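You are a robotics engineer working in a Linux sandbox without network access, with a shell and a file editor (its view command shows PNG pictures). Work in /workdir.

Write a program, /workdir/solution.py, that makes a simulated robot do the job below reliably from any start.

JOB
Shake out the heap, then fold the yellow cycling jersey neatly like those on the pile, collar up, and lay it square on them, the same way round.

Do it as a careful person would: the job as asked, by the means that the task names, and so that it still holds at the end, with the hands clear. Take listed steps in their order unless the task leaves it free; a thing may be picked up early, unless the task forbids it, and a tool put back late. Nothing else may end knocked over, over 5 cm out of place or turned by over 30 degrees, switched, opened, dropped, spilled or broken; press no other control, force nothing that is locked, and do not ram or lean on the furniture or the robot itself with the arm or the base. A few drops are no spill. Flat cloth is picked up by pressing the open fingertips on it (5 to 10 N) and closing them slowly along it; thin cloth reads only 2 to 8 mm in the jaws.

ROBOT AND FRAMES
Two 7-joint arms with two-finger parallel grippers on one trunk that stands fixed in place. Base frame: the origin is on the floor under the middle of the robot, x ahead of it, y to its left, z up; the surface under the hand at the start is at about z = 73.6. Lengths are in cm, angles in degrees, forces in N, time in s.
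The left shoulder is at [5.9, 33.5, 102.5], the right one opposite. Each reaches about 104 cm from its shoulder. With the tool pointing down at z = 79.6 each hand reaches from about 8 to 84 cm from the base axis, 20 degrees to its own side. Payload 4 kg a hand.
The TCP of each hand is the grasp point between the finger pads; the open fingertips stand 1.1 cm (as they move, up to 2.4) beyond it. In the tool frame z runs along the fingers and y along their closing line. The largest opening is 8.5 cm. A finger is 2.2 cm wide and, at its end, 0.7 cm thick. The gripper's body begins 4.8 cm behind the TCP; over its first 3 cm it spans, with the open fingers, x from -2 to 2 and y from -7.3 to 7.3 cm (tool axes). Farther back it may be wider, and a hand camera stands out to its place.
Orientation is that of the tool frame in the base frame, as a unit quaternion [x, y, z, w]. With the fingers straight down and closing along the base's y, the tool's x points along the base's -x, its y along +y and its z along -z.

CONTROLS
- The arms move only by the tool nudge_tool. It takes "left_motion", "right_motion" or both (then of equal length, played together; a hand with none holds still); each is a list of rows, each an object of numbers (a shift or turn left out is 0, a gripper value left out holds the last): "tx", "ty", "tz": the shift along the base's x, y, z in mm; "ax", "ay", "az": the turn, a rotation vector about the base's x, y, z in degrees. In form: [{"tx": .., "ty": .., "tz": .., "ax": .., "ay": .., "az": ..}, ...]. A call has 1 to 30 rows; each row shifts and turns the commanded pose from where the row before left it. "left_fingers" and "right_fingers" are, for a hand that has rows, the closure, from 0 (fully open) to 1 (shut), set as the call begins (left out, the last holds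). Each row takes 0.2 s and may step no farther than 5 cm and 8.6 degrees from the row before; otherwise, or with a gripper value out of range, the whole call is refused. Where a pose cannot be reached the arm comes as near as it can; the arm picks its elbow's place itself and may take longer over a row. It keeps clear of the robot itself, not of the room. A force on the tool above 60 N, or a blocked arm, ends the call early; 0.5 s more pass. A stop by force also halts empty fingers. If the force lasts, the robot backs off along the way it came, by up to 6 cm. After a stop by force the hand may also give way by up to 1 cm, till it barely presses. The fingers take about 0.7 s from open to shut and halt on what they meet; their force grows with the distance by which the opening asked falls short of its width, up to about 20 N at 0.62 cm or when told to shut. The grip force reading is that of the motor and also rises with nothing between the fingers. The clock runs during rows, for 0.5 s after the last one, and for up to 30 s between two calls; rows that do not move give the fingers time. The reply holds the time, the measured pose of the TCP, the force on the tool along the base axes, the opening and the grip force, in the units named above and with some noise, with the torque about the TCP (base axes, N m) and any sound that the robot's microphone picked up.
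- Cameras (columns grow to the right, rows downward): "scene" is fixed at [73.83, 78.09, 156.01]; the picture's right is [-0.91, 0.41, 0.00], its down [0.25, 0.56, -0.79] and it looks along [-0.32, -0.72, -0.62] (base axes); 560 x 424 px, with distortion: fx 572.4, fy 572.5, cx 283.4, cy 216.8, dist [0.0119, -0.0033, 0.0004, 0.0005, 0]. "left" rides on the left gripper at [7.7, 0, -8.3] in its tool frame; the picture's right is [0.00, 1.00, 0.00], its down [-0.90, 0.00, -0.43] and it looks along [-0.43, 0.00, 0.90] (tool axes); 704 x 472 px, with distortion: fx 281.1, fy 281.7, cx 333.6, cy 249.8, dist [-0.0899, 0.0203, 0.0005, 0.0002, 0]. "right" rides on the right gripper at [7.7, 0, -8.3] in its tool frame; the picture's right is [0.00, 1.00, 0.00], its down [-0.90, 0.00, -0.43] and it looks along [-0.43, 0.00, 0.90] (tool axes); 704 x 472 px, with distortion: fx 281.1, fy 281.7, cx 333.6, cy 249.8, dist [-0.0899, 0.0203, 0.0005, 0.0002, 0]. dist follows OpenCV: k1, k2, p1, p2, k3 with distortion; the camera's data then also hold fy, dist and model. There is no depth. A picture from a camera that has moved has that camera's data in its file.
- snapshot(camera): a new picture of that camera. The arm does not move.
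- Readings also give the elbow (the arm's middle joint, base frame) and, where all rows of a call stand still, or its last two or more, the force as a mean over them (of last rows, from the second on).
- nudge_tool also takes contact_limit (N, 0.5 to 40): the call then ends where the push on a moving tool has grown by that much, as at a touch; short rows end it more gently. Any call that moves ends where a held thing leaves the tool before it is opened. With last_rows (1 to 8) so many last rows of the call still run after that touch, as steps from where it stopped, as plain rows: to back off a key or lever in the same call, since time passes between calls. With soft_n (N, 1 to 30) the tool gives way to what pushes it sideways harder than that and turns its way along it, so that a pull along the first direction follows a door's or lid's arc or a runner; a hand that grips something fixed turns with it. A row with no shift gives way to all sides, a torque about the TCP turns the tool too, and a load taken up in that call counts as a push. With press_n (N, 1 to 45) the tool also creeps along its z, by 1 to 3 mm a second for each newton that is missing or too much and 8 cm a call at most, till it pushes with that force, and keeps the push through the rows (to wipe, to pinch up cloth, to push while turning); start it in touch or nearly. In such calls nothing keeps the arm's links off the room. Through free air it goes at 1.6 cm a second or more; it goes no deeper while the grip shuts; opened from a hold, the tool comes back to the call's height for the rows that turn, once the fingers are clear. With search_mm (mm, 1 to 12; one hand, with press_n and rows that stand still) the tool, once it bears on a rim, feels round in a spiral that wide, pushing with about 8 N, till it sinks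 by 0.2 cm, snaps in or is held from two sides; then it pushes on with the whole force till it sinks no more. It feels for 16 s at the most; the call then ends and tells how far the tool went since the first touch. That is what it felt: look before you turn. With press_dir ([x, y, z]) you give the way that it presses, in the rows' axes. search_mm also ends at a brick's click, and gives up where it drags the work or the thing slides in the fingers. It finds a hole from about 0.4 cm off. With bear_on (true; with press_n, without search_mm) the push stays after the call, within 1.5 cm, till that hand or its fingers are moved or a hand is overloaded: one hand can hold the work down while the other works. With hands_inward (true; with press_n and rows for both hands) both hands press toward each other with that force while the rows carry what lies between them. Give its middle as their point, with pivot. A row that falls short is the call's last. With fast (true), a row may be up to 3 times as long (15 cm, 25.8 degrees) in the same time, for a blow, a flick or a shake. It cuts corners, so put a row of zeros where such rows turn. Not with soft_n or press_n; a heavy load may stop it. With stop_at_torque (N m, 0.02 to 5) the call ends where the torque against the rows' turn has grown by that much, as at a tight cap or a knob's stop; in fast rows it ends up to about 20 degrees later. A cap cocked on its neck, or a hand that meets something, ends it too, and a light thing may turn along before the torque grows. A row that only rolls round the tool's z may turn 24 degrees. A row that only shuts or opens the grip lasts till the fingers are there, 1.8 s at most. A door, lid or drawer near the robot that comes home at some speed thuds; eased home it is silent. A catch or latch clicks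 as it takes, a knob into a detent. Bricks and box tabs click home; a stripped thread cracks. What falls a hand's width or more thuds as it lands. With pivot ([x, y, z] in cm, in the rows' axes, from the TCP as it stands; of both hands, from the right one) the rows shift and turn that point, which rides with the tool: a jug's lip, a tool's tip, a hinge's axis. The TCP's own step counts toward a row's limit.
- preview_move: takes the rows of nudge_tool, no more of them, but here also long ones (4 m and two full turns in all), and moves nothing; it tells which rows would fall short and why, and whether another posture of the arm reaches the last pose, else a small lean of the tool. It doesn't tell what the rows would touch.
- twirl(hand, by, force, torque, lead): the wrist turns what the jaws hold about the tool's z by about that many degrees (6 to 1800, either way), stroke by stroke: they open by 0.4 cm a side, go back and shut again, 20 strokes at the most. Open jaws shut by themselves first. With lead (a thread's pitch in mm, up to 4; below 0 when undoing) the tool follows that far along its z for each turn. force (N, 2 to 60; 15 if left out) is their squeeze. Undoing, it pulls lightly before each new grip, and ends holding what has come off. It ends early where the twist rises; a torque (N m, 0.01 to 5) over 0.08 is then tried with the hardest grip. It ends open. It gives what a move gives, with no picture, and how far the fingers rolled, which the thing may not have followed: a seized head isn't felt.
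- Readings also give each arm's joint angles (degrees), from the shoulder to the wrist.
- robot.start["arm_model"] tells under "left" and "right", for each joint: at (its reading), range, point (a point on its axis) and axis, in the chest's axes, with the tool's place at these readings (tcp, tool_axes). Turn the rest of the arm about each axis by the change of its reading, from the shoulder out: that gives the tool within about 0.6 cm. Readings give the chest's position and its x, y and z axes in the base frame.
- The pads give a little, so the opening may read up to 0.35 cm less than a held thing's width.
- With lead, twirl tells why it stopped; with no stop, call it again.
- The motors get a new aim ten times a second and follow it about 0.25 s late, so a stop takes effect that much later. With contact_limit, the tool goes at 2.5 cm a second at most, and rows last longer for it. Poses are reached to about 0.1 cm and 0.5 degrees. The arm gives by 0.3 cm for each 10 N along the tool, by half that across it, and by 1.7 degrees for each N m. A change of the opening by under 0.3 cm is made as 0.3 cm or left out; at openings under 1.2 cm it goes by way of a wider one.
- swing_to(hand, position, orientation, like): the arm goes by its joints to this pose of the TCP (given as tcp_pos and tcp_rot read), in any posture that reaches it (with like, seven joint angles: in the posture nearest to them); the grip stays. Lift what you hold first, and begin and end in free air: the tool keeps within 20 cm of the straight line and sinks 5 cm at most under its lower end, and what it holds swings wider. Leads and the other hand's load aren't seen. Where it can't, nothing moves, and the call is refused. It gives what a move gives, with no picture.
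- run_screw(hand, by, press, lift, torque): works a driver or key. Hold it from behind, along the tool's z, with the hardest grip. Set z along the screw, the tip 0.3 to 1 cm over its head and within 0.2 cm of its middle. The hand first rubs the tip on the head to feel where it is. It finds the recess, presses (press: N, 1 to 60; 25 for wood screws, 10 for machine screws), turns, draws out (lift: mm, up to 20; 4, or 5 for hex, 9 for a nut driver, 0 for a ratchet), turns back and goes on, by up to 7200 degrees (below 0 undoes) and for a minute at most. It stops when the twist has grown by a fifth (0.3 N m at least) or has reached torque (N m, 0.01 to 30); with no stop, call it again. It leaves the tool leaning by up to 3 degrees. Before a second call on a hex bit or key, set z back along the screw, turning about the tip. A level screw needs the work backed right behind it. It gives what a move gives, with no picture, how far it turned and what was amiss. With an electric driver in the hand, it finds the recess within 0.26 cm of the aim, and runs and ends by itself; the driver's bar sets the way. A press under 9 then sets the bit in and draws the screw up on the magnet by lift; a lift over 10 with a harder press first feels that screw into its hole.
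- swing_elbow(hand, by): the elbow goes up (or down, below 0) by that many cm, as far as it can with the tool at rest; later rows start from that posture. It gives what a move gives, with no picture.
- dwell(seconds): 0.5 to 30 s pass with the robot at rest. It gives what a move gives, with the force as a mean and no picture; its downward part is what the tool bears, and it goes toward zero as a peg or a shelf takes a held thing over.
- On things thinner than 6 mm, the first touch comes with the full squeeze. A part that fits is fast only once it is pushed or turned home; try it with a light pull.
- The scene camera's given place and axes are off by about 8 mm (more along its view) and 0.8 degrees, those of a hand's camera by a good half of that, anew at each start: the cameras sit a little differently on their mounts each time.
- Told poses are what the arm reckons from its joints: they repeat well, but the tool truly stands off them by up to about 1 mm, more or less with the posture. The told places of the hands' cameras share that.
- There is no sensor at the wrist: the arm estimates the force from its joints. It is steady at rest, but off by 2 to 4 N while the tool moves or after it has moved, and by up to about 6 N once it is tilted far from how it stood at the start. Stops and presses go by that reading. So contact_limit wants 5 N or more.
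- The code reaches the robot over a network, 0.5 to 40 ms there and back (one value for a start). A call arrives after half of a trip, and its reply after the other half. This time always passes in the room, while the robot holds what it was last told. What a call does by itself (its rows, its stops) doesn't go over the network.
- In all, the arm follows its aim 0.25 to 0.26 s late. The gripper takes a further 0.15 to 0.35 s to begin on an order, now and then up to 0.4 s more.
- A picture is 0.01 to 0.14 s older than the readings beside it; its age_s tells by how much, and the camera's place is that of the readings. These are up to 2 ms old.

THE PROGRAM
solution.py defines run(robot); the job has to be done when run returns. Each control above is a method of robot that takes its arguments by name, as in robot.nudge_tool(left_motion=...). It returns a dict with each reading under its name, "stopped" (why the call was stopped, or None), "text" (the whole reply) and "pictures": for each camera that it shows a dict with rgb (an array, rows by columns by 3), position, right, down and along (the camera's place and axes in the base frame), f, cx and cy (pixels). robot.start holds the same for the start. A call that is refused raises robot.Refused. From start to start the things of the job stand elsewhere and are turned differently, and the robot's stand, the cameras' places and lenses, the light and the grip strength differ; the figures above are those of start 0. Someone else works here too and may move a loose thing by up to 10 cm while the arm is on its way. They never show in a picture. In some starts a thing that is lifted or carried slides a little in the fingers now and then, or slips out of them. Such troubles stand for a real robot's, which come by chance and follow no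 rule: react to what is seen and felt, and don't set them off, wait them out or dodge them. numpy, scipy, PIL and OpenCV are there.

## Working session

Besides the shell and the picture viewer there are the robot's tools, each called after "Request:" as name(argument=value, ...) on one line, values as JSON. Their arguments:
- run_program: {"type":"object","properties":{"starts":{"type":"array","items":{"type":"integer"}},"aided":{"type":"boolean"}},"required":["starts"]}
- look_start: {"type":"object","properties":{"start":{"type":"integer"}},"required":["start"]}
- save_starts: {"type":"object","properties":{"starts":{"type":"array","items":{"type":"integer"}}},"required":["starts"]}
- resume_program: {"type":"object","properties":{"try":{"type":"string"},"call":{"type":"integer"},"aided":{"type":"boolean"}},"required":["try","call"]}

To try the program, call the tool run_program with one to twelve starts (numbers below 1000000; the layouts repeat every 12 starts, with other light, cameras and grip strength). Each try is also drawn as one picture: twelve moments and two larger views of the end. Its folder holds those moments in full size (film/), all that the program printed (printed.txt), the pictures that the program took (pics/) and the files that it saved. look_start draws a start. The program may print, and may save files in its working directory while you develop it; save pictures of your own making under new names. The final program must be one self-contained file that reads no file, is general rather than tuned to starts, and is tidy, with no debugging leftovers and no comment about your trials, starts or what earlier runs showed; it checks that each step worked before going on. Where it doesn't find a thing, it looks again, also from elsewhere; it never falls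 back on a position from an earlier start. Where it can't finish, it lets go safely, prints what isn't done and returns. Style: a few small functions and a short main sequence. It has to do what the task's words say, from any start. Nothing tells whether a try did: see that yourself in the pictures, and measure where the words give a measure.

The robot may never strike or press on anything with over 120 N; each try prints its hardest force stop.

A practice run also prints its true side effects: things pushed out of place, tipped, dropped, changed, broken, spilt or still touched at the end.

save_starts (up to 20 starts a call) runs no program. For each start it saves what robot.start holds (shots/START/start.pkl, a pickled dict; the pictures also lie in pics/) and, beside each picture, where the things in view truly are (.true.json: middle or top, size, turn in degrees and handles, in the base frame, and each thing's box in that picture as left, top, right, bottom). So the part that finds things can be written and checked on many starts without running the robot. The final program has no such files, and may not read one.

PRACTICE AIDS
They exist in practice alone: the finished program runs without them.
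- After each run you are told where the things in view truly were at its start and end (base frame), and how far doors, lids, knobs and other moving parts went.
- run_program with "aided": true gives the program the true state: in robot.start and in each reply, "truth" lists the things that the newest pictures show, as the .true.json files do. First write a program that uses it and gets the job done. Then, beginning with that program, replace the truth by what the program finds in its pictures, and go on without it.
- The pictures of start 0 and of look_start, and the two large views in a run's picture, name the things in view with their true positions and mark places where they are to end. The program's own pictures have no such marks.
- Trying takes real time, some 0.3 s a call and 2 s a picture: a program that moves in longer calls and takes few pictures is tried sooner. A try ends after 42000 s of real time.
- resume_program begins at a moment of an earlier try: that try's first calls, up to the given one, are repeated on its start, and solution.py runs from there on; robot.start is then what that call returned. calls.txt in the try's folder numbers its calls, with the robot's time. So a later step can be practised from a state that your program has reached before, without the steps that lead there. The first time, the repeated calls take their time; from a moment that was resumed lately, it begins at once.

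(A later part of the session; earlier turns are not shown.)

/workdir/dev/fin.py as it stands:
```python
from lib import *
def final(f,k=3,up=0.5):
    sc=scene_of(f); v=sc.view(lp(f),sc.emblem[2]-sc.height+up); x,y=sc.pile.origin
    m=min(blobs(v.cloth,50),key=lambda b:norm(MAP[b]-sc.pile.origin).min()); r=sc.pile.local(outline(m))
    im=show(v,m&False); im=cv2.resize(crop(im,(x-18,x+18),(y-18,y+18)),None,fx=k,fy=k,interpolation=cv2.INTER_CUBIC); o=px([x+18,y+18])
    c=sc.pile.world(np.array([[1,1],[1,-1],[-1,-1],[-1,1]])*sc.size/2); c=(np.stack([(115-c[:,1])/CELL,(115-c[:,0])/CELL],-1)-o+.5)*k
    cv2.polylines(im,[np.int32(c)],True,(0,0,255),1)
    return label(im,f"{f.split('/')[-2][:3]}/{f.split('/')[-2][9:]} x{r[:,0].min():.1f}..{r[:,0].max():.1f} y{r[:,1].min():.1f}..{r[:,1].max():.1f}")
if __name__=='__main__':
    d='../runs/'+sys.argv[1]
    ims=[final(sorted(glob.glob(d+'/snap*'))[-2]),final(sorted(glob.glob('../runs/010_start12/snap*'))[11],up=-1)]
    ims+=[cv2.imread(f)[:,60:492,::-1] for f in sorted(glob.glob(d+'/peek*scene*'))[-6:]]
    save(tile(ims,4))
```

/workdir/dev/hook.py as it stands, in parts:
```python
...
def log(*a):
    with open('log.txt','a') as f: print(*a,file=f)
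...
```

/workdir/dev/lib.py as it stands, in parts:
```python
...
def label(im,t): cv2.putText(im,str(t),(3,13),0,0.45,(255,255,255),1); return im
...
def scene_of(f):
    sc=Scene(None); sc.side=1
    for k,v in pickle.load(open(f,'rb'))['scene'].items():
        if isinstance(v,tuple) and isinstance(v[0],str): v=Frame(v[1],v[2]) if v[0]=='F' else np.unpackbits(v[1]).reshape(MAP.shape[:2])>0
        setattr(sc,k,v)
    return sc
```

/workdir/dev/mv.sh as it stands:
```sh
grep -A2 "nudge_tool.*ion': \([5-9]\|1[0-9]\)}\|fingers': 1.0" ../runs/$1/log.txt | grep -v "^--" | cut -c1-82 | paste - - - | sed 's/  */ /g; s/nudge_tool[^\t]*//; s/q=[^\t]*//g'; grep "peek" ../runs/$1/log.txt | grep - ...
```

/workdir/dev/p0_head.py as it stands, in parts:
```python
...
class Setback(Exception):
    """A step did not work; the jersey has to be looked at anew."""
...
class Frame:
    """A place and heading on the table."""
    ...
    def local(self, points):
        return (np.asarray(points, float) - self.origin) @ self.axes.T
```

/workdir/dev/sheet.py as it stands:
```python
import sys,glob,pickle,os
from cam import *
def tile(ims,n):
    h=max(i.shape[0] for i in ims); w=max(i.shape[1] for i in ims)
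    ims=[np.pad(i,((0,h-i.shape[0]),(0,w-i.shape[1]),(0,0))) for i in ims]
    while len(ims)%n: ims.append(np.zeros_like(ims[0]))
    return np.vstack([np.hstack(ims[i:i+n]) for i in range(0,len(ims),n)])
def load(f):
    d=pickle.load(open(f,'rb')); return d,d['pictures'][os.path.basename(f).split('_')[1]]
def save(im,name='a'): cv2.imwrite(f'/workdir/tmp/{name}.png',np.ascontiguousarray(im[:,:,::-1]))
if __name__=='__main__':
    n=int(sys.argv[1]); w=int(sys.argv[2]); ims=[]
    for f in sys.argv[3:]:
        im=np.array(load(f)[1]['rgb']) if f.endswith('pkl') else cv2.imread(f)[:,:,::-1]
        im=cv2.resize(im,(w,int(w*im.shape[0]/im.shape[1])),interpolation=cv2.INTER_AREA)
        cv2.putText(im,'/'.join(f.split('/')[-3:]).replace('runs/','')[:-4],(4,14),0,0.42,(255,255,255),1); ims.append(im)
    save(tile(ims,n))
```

Request:
run_program(starts=[24,25,26,27,28,29,30,31,32,33,34,35], aided=true)

```text
start 24: the program ran to its end; ended at 309 s after 127 calls; force stops 0; side effects: none; picture: runs/014_start24/film.png
truly, at the start (base frame, cm): yellow cycling jersey middle [53.4, 10.8, 77.1], its own corners (two of the hem, then the upper outer ends) [[54.0, 4.3, 73.7], [50.9, 10.6, 73.7], [57.4, 20.7, 73.7], [57.8, 12.1, 73.7]], the middle of its top edge [55.9, 11.7, 81.2], 17% lying open; folded yellow jersey middle [50.5, -21.5, 76.7], turned -86.0 degrees; folded yellow jersey middle [51.4, -20.9, 74.6], turned -89.0 degrees
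truly, at the end (base frame, cm): yellow cycling jersey middle [49.0, 16.9, 74.2], its own corners (two of the hem, then the upper outer ends) [[74.2, 27.0, 76.5], [74.6, 4.2, 73.7], [41.7, 0.4, 73.7], [34.3, 27.4, 75.2]], the middle of its top edge [27.4, 17.8, 74.1], 71% lying open
Setback: a side is not folded straight
Not done: the jersey does not lie neatly folded on the pile; every attempt had a setback

start 25: the program ran to its end; ended at 490 s after 220 calls; force stops 0; side effects: none; picture: runs/014_start25/film.png
truly, at the start (base frame, cm): yellow cycling jersey middle [60.5, 2.0, 77.5], its own corners (two of the hem, then the upper outer ends) [[65.4, -2.2, 74.2], [58.9, 0.1, 74.2], [56.5, 11.9, 74.2], [62.8, 5.9, 74.1]], the middle of its top edge [61.7, 4.4, 81.6], 17% lying open; folded yellow jersey middle [49.8, -29.1, 77.1], turned -90.0 degrees; folded yellow jersey middle [50.7, -29.0, 75.0], turned -92.0 degrees
truly, at the end (base frame, cm): yellow cycling jersey middle [45.9, -30.6, 79.4], its own corners (two of the hem, then the upper outer ends) [[44.9, -34.4, 78.3], [54.9, -36.3, 78.3], [49.2, -38.2, 80.3], [44.9, -19.1, 77.2]], the middle of its top edge [59.5, -28.1, 78.4], 32% lying open
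The jersey is folded and lies on the pile.

start 26: the program ran to its end; ended at 377 s after 169 calls; force stops 0; side effects: none; picture: runs/014_start26/film.png
truly, at the start (base frame, cm): yellow cycling jersey middle [65.1, -15.5, 77.4], its own corners (two of the hem, then the upper outer ends) [[67.7, -21.4, 74.1], [62.8, -16.5, 74.1], [65.7, -4.9, 74.1], [68.8, -12.9, 74.0]], the middle of its top edge [67.2, -13.8, 81.6], 17% lying open; folded yellow jersey middle [62.6, -40.8, 77.1], turned -95.0 degrees; folded yellow jersey middle [63.5, -40.5, 75.0], turned -98.0 degrees
truly, at the end (base frame, cm): yellow cycling jersey middle [79.2, -3.1, 76.4], its own corners (two of the hem, then the upper outer ends) [[87.9, 4.8, 75.6], [87.6, -5.4, 75.0], [87.6, -8.5, 75.3], [82.2, -2.9, 74.4]], the middle of its top edge [77.6, -6.6, 79.3], 20% lying open
Setback: stopped in row 16 (left hand): the held thing left the tool; the commanded pose is now the measured one
Not done: the jersey does not lie neatly folded on the pile; every attempt had a setback

start 27: the program ran to its end; ended at 415 s after 189 calls; force stops 0; side effects: none; picture: runs/014_start27/film.png
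truly, at the start (base frame, cm): yellow cycling jersey middle [62.7, 18.5, 77.7], its own corners (two of the hem, then the upper outer ends) [[66.5, 13.2, 74.4], [60.7, 17.1, 74.4], [61.2, 29.0, 74.4], [65.9, 21.8, 74.3]], the middle of its top edge [64.4, 20.6, 81.8], 17% lying open; folded yellow jersey middle [48.0, -8.3, 77.3], turned -94.0 degrees; folded yellow jersey middle [48.9, -8.3, 75.2], turned -96.0 degrees
truly, at the end (base frame, cm): yellow cycling jersey middle [43.8, -11.3, 79.9], its own corners (two of the hem, then the upper outer ends) [[46.7, -12.2, 79.5], [52.7, -18.5, 78.5], [43.4, -16.1, 79.6], [44.2, 3.6, 77.5]], the middle of its top edge [56.7, -10.2, 78.9], 30% lying open
The jersey is folded and lies on the pile.

start 28: the program ran to its end; ended at 477 s after 216 calls; force stops 0; side effects: none; picture: runs/014_start28/film.png
truly, at the start (base frame, cm): yellow cycling jersey middle [58.0, 5.3, 76.9], its own corners (two of the hem, then the upper outer ends) [[62.9, 1.0, 73.5], [56.4, 3.4, 73.5], [54.3, 15.2, 73.5], [60.4, 9.2, 73.4]], the middle of its top edge [59.3, 7.7, 81.0], 17% lying open; folded yellow jersey middle [54.5, -20.7, 76.5], turned -89.0 degrees; folded yellow jersey middle [55.4, -20.8, 74.4], turned -91.0 degrees
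truly, at the end (base frame, cm): yellow cycling jersey middle [46.0, 17.8, 74.1], its own corners (two of the hem, then the upper outer ends) [[71.0, 24.3, 75.0], [69.7, 19.9, 74.6], [32.5, 8.0, 75.0], [31.6, 23.3, 75.6]], the middle of its top edge [24.3, 15.4, 73.5], 52% lying open
Setback: the jersey could not be pinched
Not done: the jersey does not lie neatly folded on the pile; every attempt had a setback

start 29: the program ran to its end; ended at 385 s after 173 calls; force stops 0; side effects: none; picture: runs/014_start29/film.png
truly, at the start (base frame, cm): yellow cycling jersey middle [53.8, 15.2, 78.2], its own corners (two of the hem, then the upper outer ends) [[58.3, 10.5, 74.8], [52.0, 13.5, 74.8], [50.9, 25.4, 74.8], [56.5, 18.8, 74.8]], the middle of its top edge [55.3, 17.5, 82.3], 17% lying open; folded yellow jersey middle [48.3, -15.5, 77.8], turned -98.0 degrees; folded yellow jersey middle [49.3, -15.9, 75.7], turned -100.0 degrees
truly, at the end (base frame, cm): yellow cycling jersey middle [43.0, 20.2, 76.9], its own corners (two of the hem, then the upper outer ends) [[56.6, 25.4, 76.3], [55.8, 19.7, 75.7], [48.2, 20.7, 78.1], [37.9, 17.0, 74.8]], the middle of its top edge [33.7, 23.7, 79.6], 25% lying open
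Setback: stopped in row 3 (left hand): the held thing left the tool; the commanded pose is now the measured one
Not done: the jersey does not lie neatly folded on the pile; every attempt had a setback

start 30: the program ran to its end; ended at 398 s after 186 calls; force stops 0; side effects: none; picture: runs/014_start30/film.png
truly, at the start (base frame, cm): yellow cycling jersey middle [55.8, 7.6, 77.2], its own corners (two of the hem, then the upper outer ends) [[56.9, 1.2, 73.8], [53.4, 7.1, 73.8], [59.1, 17.7, 73.8], [60.1, 9.1, 73.8]], the middle of its top edge [58.2, 8.7, 81.3], 17% lying open; folded yellow jersey middle [54.1, -21.9, 76.8], turned -107.0 degrees; folded yellow jersey middle [55.0, -22.4, 74.7], turned -109.0 degrees
truly, at the end (base frame, cm): yellow cycling jersey middle [51.6, -19.2, 79.6], its own corners (two of the hem, then the upper outer ends) [[65.4, -19.9, 78.6], [51.0, -11.9, 77.9], [50.3, -28.6, 78.8], [48.8, -10.3, 80.1]], the middle of its top edge [63.5, -23.9, 78.0], 28% lying open
The jersey is folded and lies on the pile.

start 31: the program ran to its end; ended at 401 s after 195 calls; force stops 0; side effects: none; picture: runs/014_start31/film.png
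truly, at the start (base frame, cm): yellow cycling jersey middle [55.6, -24.4, 78.4], its own corners (two of the hem, then the upper outer ends) [[59.9, -29.3, 75.0], [53.8, -26.1, 75.0], [53.2, -14.1, 75.0], [58.5, -20.9, 75.0]], the middle of its top edge [57.2, -22.2, 82.5], 17% lying open; folded yellow jersey middle [44.7, -49.1, 78.0], turned -99.0 degrees; folded yellow jersey middle [45.7, -49.3, 75.9], turned -102.0 degrees
truly, at the end (base frame, cm): yellow cycling jersey middle [43.3, -49.0, 80.3], its own corners (two of the hem, then the upper outer ends) [[57.1, -45.8, 80.0], [53.3, -55.2, 79.9], [40.9, -55.5, 79.9], [38.9, -41.5, 80.0]], the middle of its top edge [53.9, -49.9, 79.6], 29% lying open
The jersey is folded and lies on the pile.

start 32: the program ran to its end; ended at 485 s after 204 calls; force stops 0; side effects: none; picture: runs/014_start32/film.png
truly, at the start (base frame, cm): yellow cycling jersey middle [55.3, 1.6, 76.5], its own corners (two of the hem, then the upper outer ends) [[59.4, -3.4, 73.2], [53.4, 0.1, 73.2], [53.1, 12.0, 73.2], [58.2, 5.1, 73.1]], the middle of its top edge [56.8, 3.8, 80.6], 17% lying open; folded yellow jersey middle [43.0, -25.5, 76.1], turned -94.0 degrees; folded yellow jersey middle [44.0, -25.0, 74.0], turned -97.0 degrees
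truly, at the end (base frame, cm): yellow cycling jersey middle [51.7, 12.5, 73.5], its own corners (two of the hem, then the upper outer ends) [[78.8, 27.6, 73.2], [75.0, -7.1, 74.2], [42.5, -1.4, 73.1], [44.7, 30.0, 73.1]], the middle of its top edge [29.8, 14.6, 73.2], 90% lying open
Setback: the jersey would not lie flat
Not done: the jersey does not lie neatly folded on the pile; every attempt had a setback

start 33: the program ran to its end; ended at 473 s after 206 calls; force stops 0; side effects: none; picture: runs/014_start33/film.png
truly, at the start (base frame, cm): yellow cycling jersey middle [54.8, -1.1, 78.4], its own corners (two of the hem, then the upper outer ends) [[57.1, -7.2, 75.1], [52.5, -2.0, 75.1], [56.0, 9.4, 75.1], [58.7, 1.3, 75.0]], the middle of its top edge [57.0, 0.4, 82.5], 17% lying open; folded yellow jersey middle [46.4, -30.0, 78.0], turned -101.0 degrees; folded yellow jersey middle [47.4, -30.4, 76.0], turned -103.0 degrees
truly, at the end (base frame, cm): yellow cycling jersey middle [43.8, 12.2, 75.9], its own corners (two of the hem, then the upper outer ends) [[28.5, -6.5, 76.4], [42.9, -3.3, 75.1], [69.2, 17.7, 75.0], [21.8, 23.9, 75.6]], the middle of its top edge [47.9, 15.6, 75.1], 58% lying open
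Setback: the jersey would not lie flat
Not done: the jersey does not lie neatly folded on the pile; every attempt had a setback

start 34: the program ran to its end; ended at 454 s after 223 calls; force stops 0; side effects: none; picture: runs/014_start34/film.png
truly, at the start (base frame, cm): yellow cycling jersey middle [53.2, -7.3, 76.9], its own corners (two of the hem, then the upper outer ends) [[56.6, -12.8, 73.5], [51.1, -8.5, 73.5], [52.6, 3.3, 73.5], [56.7, -4.3, 73.5]], the middle of its top edge [55.1, -5.4, 81.0], 17% lying open; folded yellow jersey middle [42.4, -32.1, 76.5], turned -99.0 degrees; folded yellow jersey middle [43.3, -32.5, 74.4], turned -102.0 degrees
truly, at the end (base frame, cm): yellow cycling jersey middle [41.2, -32.0, 78.7], its own corners (two of the hem, then the upper outer ends) [[55.4, -28.5, 79.0], [52.0, -40.6, 78.9], [38.8, -36.5, 78.0], [39.1, -23.9, 78.5]], the middle of its top edge [50.6, -34.1, 78.1], 30% lying open
The jersey is folded and lies on the pile.

start 35: the program ran to its end; ended at 564 s after 275 calls; force stops 0; side effects: none; picture: runs/014_start35/film.png
truly, at the start (base frame, cm): yellow cycling jersey middle [54.0, -13.8, 78.5], its own corners (two of the hem, then the upper outer ends) [[56.6, -19.7, 75.1], [51.8, -14.7, 75.1], [54.8, -3.2, 75.1], [57.8, -11.2, 75.1]], the middle of its top edge [56.2, -12.1, 82.6], 17% lying open; folded yellow jersey middle [46.3, -38.0, 78.1], turned -94.0 degrees; folded yellow jersey middle [47.2, -37.7, 76.0], turned -97.0 degrees
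truly, at the end (base frame, cm): yellow cycling jersey middle [44.6, -38.4, 80.5], its own corners (two of the hem, then the upper outer ends) [[57.8, -34.2, 80.6], [57.0, -43.1, 80.2], [41.7, -45.4, 80.0], [40.4, -33.2, 80.4]], the middle of its top edge [55.7, -38.8, 79.7], 28% lying open
The jersey is folded and lies on the pile.
```

```bash
cd /workdir/dev; cat > dig.sh <<'E'
for d in $(ls -d ../runs/$1_start* | sort -V); do echo -n "${d##*start}: "; grep "^> \|^   = \|^! \|MOVED\|REFUSED\|Error" $d/log.txt | grep -v "plan\|> .*_error\|> lies\|> spread" | sed 's/ (after #/@/; s/)$//; s/^> //; s/^ *= [a-z_]* /=/; s/REFUSED.*/REF/; s/^! .*Setback(/!/' | cut -c1-40 | tr '\n' ' '; grep -o "^  #[0-9]* \[[0-9]*s" $d/log.txt | tail -1; done
E
chmod +x dig.sh; ./dig.sh 014; K=0.55 C=1 SL=1,None python3 looks.py 014
```

```text
24: draw_out@32 open_out@48 open_out@66 =0.0 lay_by_hem@83 =1.0 side_way@100 =3.2 put_down@120   #127 [3385s
25: draw_out@35 open_out@51 open_out@68 =0.0 lay_by_hem@85 =1.0 side_way@102 =0.3 side_way@121 =1.9 fold_in_half@141 =[0.7 0.7 0.4] stack@195 =[3.2 0.7]   #220 [6236s
26: draw_out@42 open_out@58 open_out@75 =0.0 lay_by_hem@93 =1.0 side_way@110 =0.4 side_way@131 =0.8 fold_in_half@152 !'stopped in row 16 (left hand): the hel put_down@162   #169 [4530s
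27: draw_out@32 open_out@48 open_out@66 =0.0 lay_by_hem@84 =1.0 side_way@101 =0.7 side_way@122 =1.6 fold_in_half@142 =[1.4 0.4 1.1] stack@163 =[5.5 3.7]   #189 [6470s
28: draw_out@32 open_out@48 open_out@65 =0.0 lay_by_hem@82 =1.0 side_way@99 =2.4 side_way@119 =2.1 fold_in_half@139 !'the jersey could not be pinched' put_down@211   #216 [4163s
29: draw_out@32 =0.0 lay_by_hem@48 open_out@65 =0.0 lay_by_hem@83 =1.0 side_way@100 =2.6 side_way@120 =2.8 fold_in_half@140 !'stopped in row 3 (left hand): the held put_down@166   #173 [4573s
30: draw_out@32 open_out@48 open_out@65 =0.0 lay_by_hem@82 =1.0 side_way@99 =1.8 side_way@119 =1.9 fold_in_half@139 =[1.  0.7 0.8] stack@160 =[2.2 0.8]   #186 [5913s
31: draw_out@42 open_out@58 open_out@76 =0.0 lay_by_hem@93 =1.0 side_way@110 =0.3 side_way@129 =0.5 fold_in_half@149 =[0.5 0.7 0.4] stack@170 =[1.4 0.8]   #195 [5567s
32: draw_out@35 open_out@51 open_out@68 open_out@85 open_out@102 =0.0 lay_by_hem@119 =0.0 lay_by_hem@136 =0.0 open_out@153 open_out@170 =0.0 lay_by_hem@187 !'the jersey would not lie flat' put_down@199   #204 [8521s
33: draw_out@35 open_out@52 open_out@69 =0.0 lay_by_hem@86 =1.0 draw_out@103 open_out@119 open_out@136 open_out@153 open_out@170 open_out@187 !'the jersey would not lie flat' put_down@200   #206 [8647s
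34: draw_out@35 open_out@51 open_out@69 =0.0 lay_by_hem@86 =1.0 side_way@103 =0.6 side_way@122 =1.0 fold_in_half@141 =[0.6 0.4 0.9] stack@197 =[1.4 0.9]   #223 [6410s
35: draw_out@35 open_out@51 open_out@68 open_out@85 open_out@103 open_out@120 draw_out@138 open_out@154 =0.0 lay_by_hem@171 =1.0 side_way@188 =0.6 side_way@207 =0.6 fold_in_half@227 =[0.2 0.4 0.8] stack@249 =[1.7 1.6]   #275 [8857s
```

View /workdir/tmp/a.png

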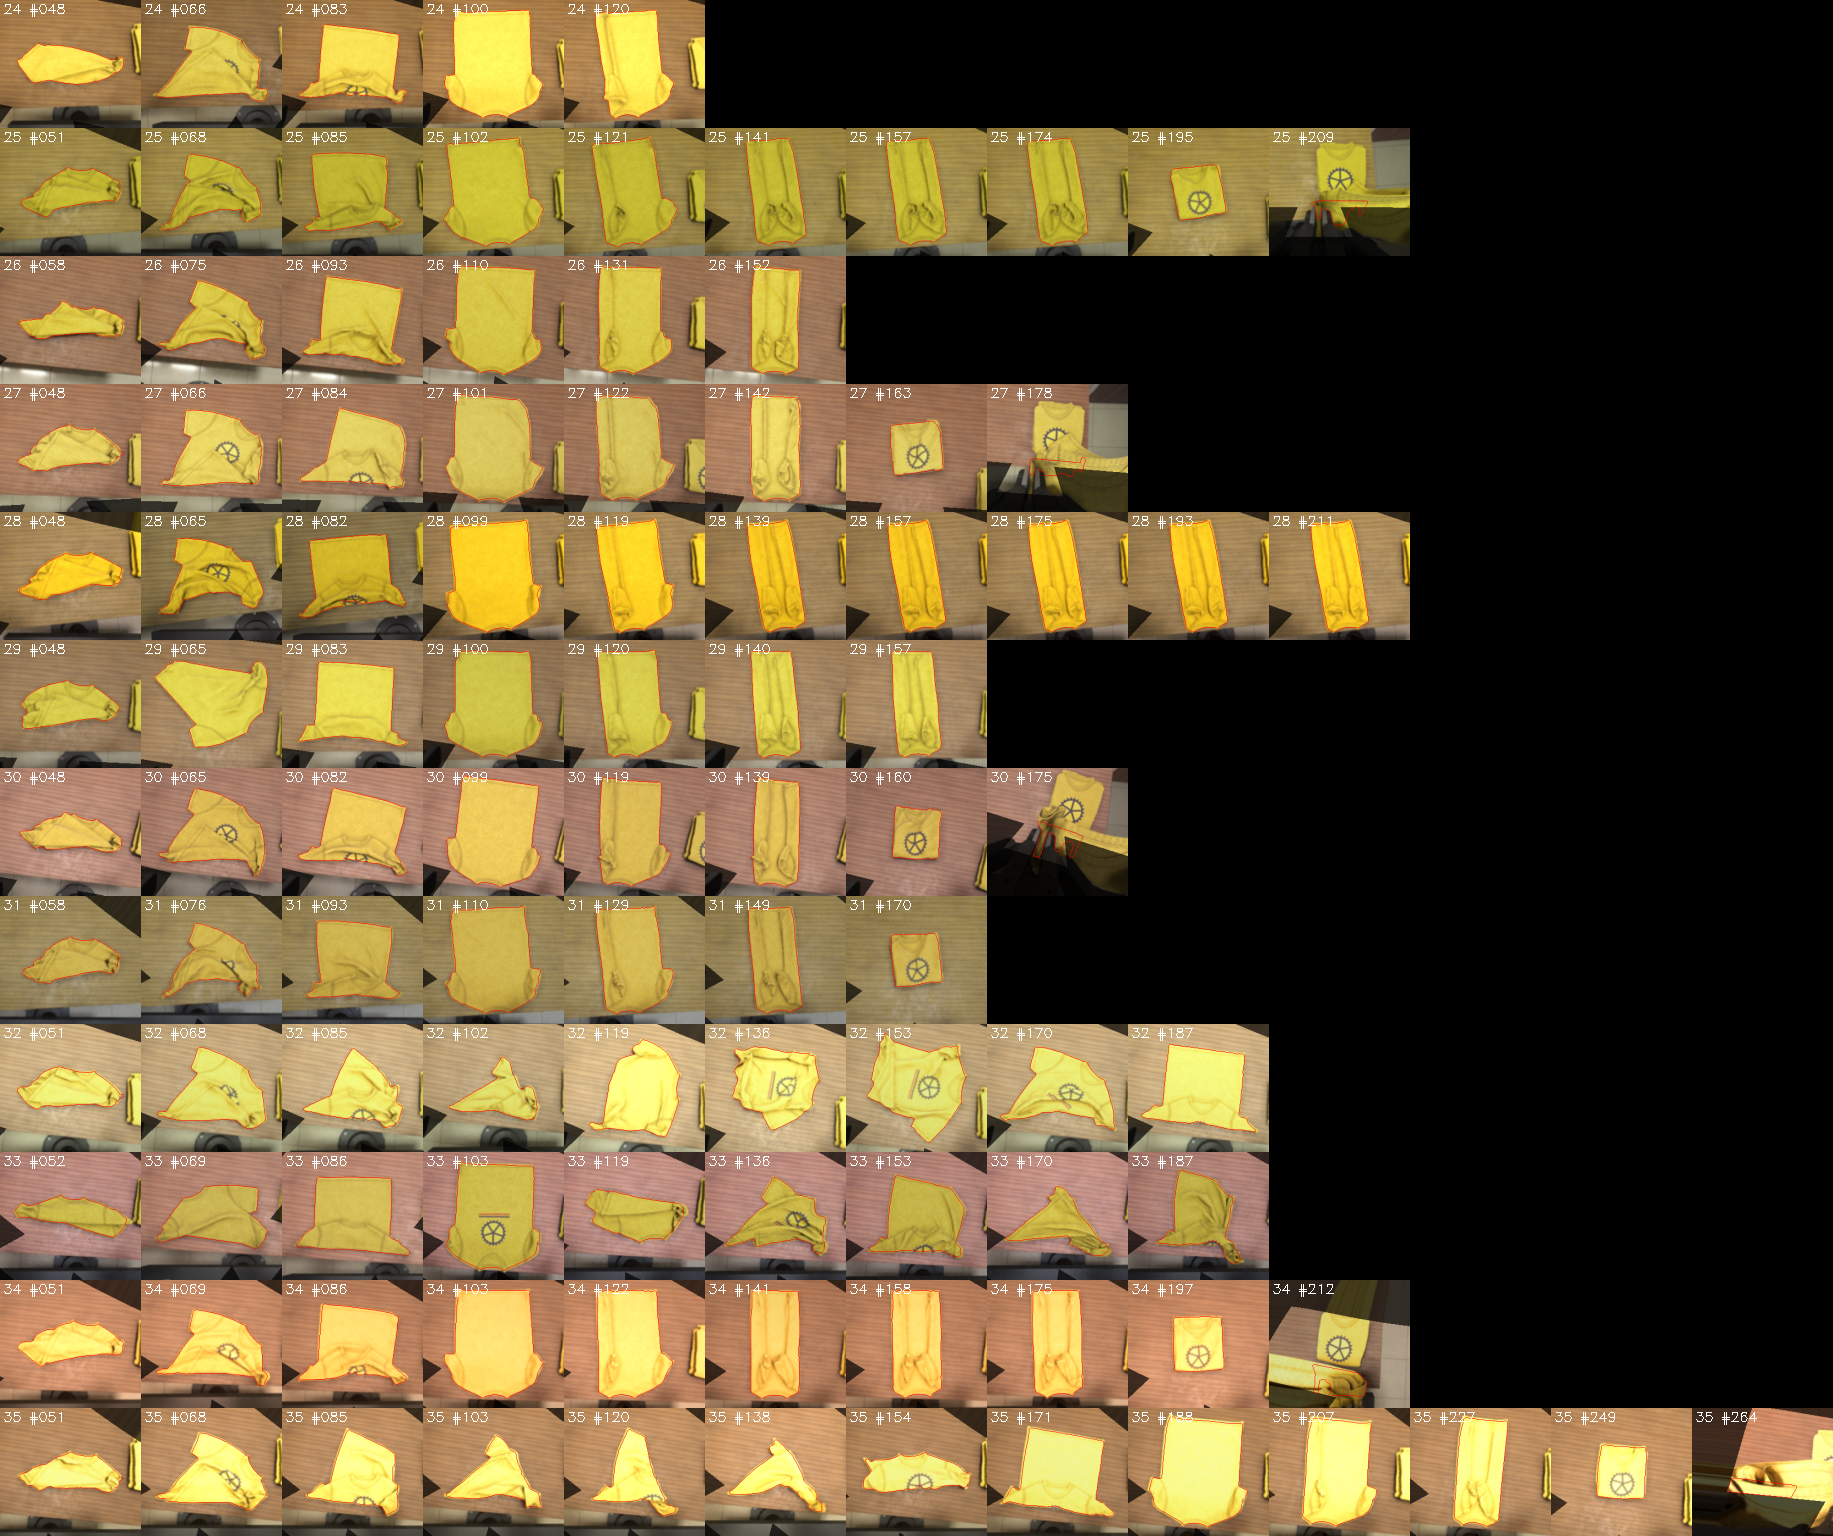

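```bash
cd /workdir/dev; cat > ends.py <<'E'
"""ends.py RUN [starts]: final top view and film end for each start"""
from lib import *
from fin import final
run=sys.argv[1]; ds=sorted(glob.glob(f'../runs/{run}_start*'),key=lambda d:int(d.split('start')[1])); ims=[]; S=int(os.environ.get('S',400))
if len(sys.argv)>2: ds=[d for d in ds if d.split('start')[1] in sys.argv[2:]]
for d in ds:
    f=sorted(glob.glob(d+'/snap*'))[-1]; sc=scene_of(f); T=pickle.load(open(f,'rb')).get('truth') or []
    t=[t for t in T if 'neck' in t]; p=sorted([x for x in T if x['name'].startswith('folded')],key=lambda x:-x['centre'][2])
    if t:
        t=t[0]; fr=Frame(p[0]['centre'][:2],p[0]['yaw']+90) if p else sc.pile
        print(d[-7:],'corners',fr.local(np.array(t['corners'])[:,:2]).round(1).tolist(),'neck',fr.local(t['neck'][:2]).round(1),'top',round(t['top_z']-sc.height-4.2,1),t['lies_open'])
    ims.append(cv2.resize(final(f,up=1.5),(S,S),interpolation=cv2.INTER_AREA))
    im=cv2.imread(sorted(glob.glob(d+'/film/*'))[-1])[:,:,::-1]; r,g,b=np.moveaxis(im.astype(float),-1,0)
    m=ndimage.binary_opening((g-b>0.55*g)&(g>0.72*r)&(g>60),iterations=3); l,n=ndimage.label(m); c=ndimage.center_of_mass(l==np.argmax(np.bincount(l.ravel())[1:])+1) if n else (200,320)
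    ims.append(cv2.resize(cv2.getRectSubPix(np.ascontiguousarray(im),(230,230),(c[1],c[0])),(S,S),interpolation=cv2.INTER_CUBIC))
save(tile(ims,int(os.environ.get('C',4))))
E
python3 ends.py 014 25 27 30 31 34 35
```

```text
start25 corners [[-11.7, -12.1], [9.1, -10.8], [9.0, 10.4], [-14.3, 8.3]] neck [9.7 1. ] top 4.6 0.32
start27 corners [[-14.4, 7.3], [-10.6, -14.8], [9.2, -10.8], [9.0, 8.0]] neck [ 8.8 -1.6] top 5.5 0.3
start30 corners [[-12.9, -6.7], [9.1, -9.9], [9.5, 10.3], [-11.6, 9.8]] neck [9.6 0.8] top 6.0 0.28
start31 corners [[-11.9, -11.1], [10.2, -10.5], [11.1, 10.5], [-11.8, 10.4]] neck [9.2 0.6] top 3.6 0.29
start34 corners [[-11.8, -10.4], [11.2, -11.1], [11.3, 10.3], [-10.8, 11.3]] neck [ 8.4 -0.7] top 3.4 0.3
start35 corners [[-12.1, 9.6], [-12.1, -11.1], [10.3, -10.0], [10.9, 9.8]] neck [ 9.4 -0.1] top 3.7 0.28
```

View /workdir/tmp/a.png

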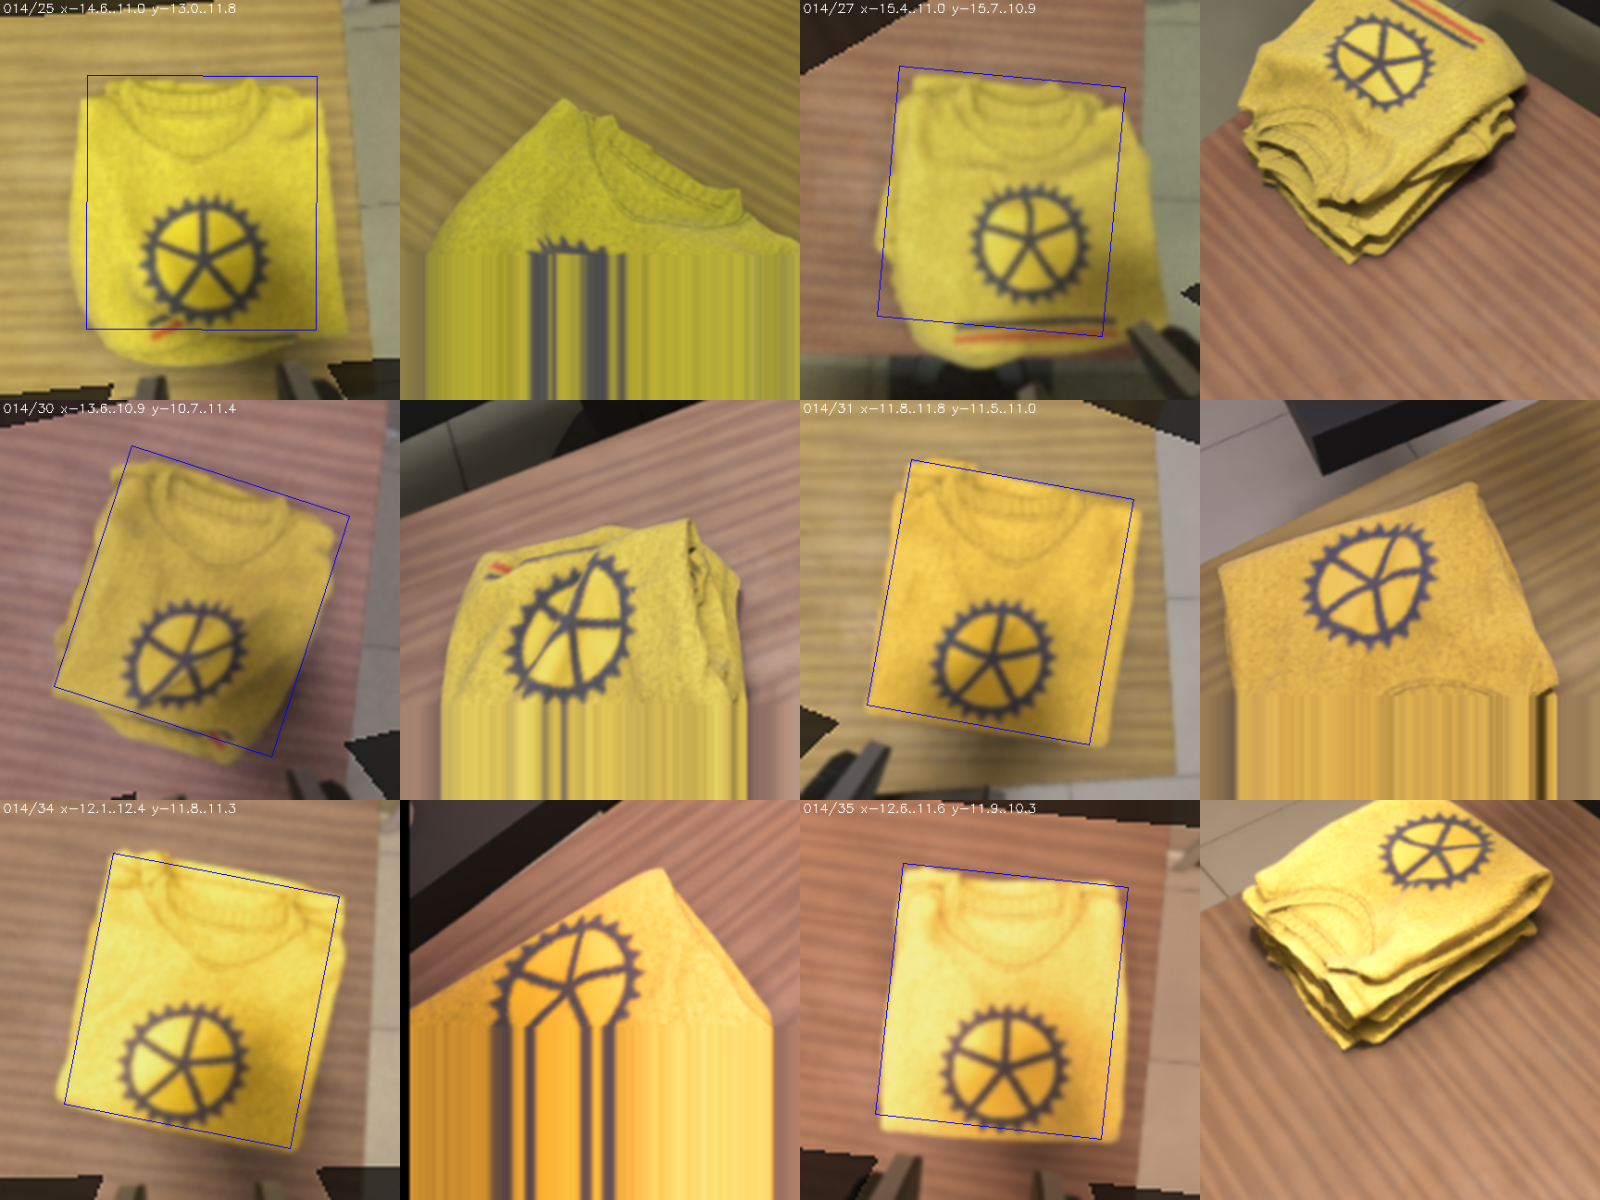

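```bash
cd /workdir/dev; cat > pin.py <<'E'
"""pin.py RUN [steps]: every pinch with its places and widths"""
import sys,glob,re
for d in sorted(glob.glob(f'../runs/{sys.argv[1]}_start*'),key=lambda d:int(d.split('start')[1])):
    L=open(d+'/log.txt').read().split('\n'); step=''; out=[]
    for i,l in enumerate(L):
        m=re.match(r'> (draw_out|open_out|lay_by_hem|side_way|fold_in_half|stack|\w+_way)',l)
        if m: step=m[1]
        if "fingers': 1.0" in l and (len(sys.argv)<3 or step in sys.argv[2:]):
            out.append(step[:4]+l.split()[0]+' '+' '.join(re.sub(r'.*(l|r)\w+: \[(\S+), (\S+), (\S+)\] w=(\S+).*',lambda m:f'{float(m[2]):.0f},{float(m[3]):.0f},{float(m[4]):.1f}:{m[5]}',x) for x in L[i+1:i+3] if x.startswith('      ')))
    print(d.split('start')[1],' | '.join(out))
E
python3 pin.py 014 side_way fold_in_half stack
```

```text
24 side#108 73,36,76.2:0.29 35,38,76.1:0.29
25 side#110 71,29,76.7:0.35 37,30,76.7:0.38 | side#129 75,-1,76.8:0.32 43,-13,76.7:0.26 | fold#149 29,17,76.8:0.0 32,-2,76.8:0.32 | fold#166 29,17,76.8:0.0 32,-1,76.8:0.38 | fold#183 29,17,76.9:0.35 33,-1,76.8:0.48 | stac#203 67,23,77.1:0.61 70,5,77.3:0.48
26 side#119 87,16,76.6:0.31 53,20,76.8:0.43 | side#140 51,-21,76.8:0.29 87,-17,76.8:0.24 | fold#161 44,9,76.7:0.12 44,-9,76.8:0.36
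27 side#110 80,46,77.0:0.3 44,49,76.8:0.15 | side#130 77,17,77.0:0.27 46,8,77.0:0.23 | fold#151 36,39,77.0:0.3 36,20,77.0:0.34 | stac#172 76,38,77.4:0.49 76,21,77.1:0.84
28 side#107 68,38,76.0:0.23 31,37,76.0:0.21 | side#127 71,6,76.1:0.23 34,-2,75.9:0.29 | fold#149 23,22,83.1:0.0 27,7,79.0:0.0 | fold#167 24,22,82.7:0.0 27,7,78.9:0.0 | fold#185 24,22,80.7:0.0 28,7,79.4:0.0 | fold#203 25,22,81.2:0.0 28,7,78.6:0.0
29 side#108 76,41,77.5:0.32 40,46,77.3:0.24 | side#128 77,11,77.5:0.28 42,5,77.4:0.24 | fold#149 31,31,77.5:0.0 34,15,77.6:0.4 | fold#165 31,31,77.5:0.24 34,15,77.5:0.6
30 side#107 84,32,76.3:0.2 47,38,76.3:0.33 | side#127 80,1,76.5:0.29 45,-1,76.5:0.23 | fold#148 37,27,76.4:0.2 38,10,76.5:0.2 | stac#169 79,24,76.7:0.85 77,9,76.9:0.52
31 side#118 68,19,77.5:0.32 32,20,77.5:0.35 | side#137 36,-19,77.6:0.35 70,-12,77.6:0.32 | fold#157 26,7,77.7:0.35 27,-10,77.7:0.2 | stac#178 65,11,77.9:0.72 67,-6,78.0:0.64
32 
33 
34 side#111 70,25,76.2:0.36 35,28,76.2:0.32 | side#129 69,-6,76.3:0.32 35,-11,76.1:0.27 | fold#150 26,18,76.2:0.0 26,-1,76.1:0.21 | fold#167 25,17,76.2:0.0 27,-1,76.1:0.36 | fold#184 25,17,76.2:0.27 27,-1,76.1:0.36 | stac#206 65,18,76.5:0.53 66,0,76.4:0.57
35 side#196 71,15,77.7:0.31 37,23,77.6:0.37 | side#216 34,-17,77.6:0.37 68,-16,77.4:0.25 | fold#236 28,11,77.8:0.15 26,-5,77.8:0.37 | stac#258 68,7,78.0:0.68 67,-8,78.0:0.87
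```

```bash
cd /workdir/dev; N="side_way fold_in_half" K=1.7 C=2 W=23 python3 stages.py 014 28 29 25 30 34 26 27 35
```

```text
(no output)
```

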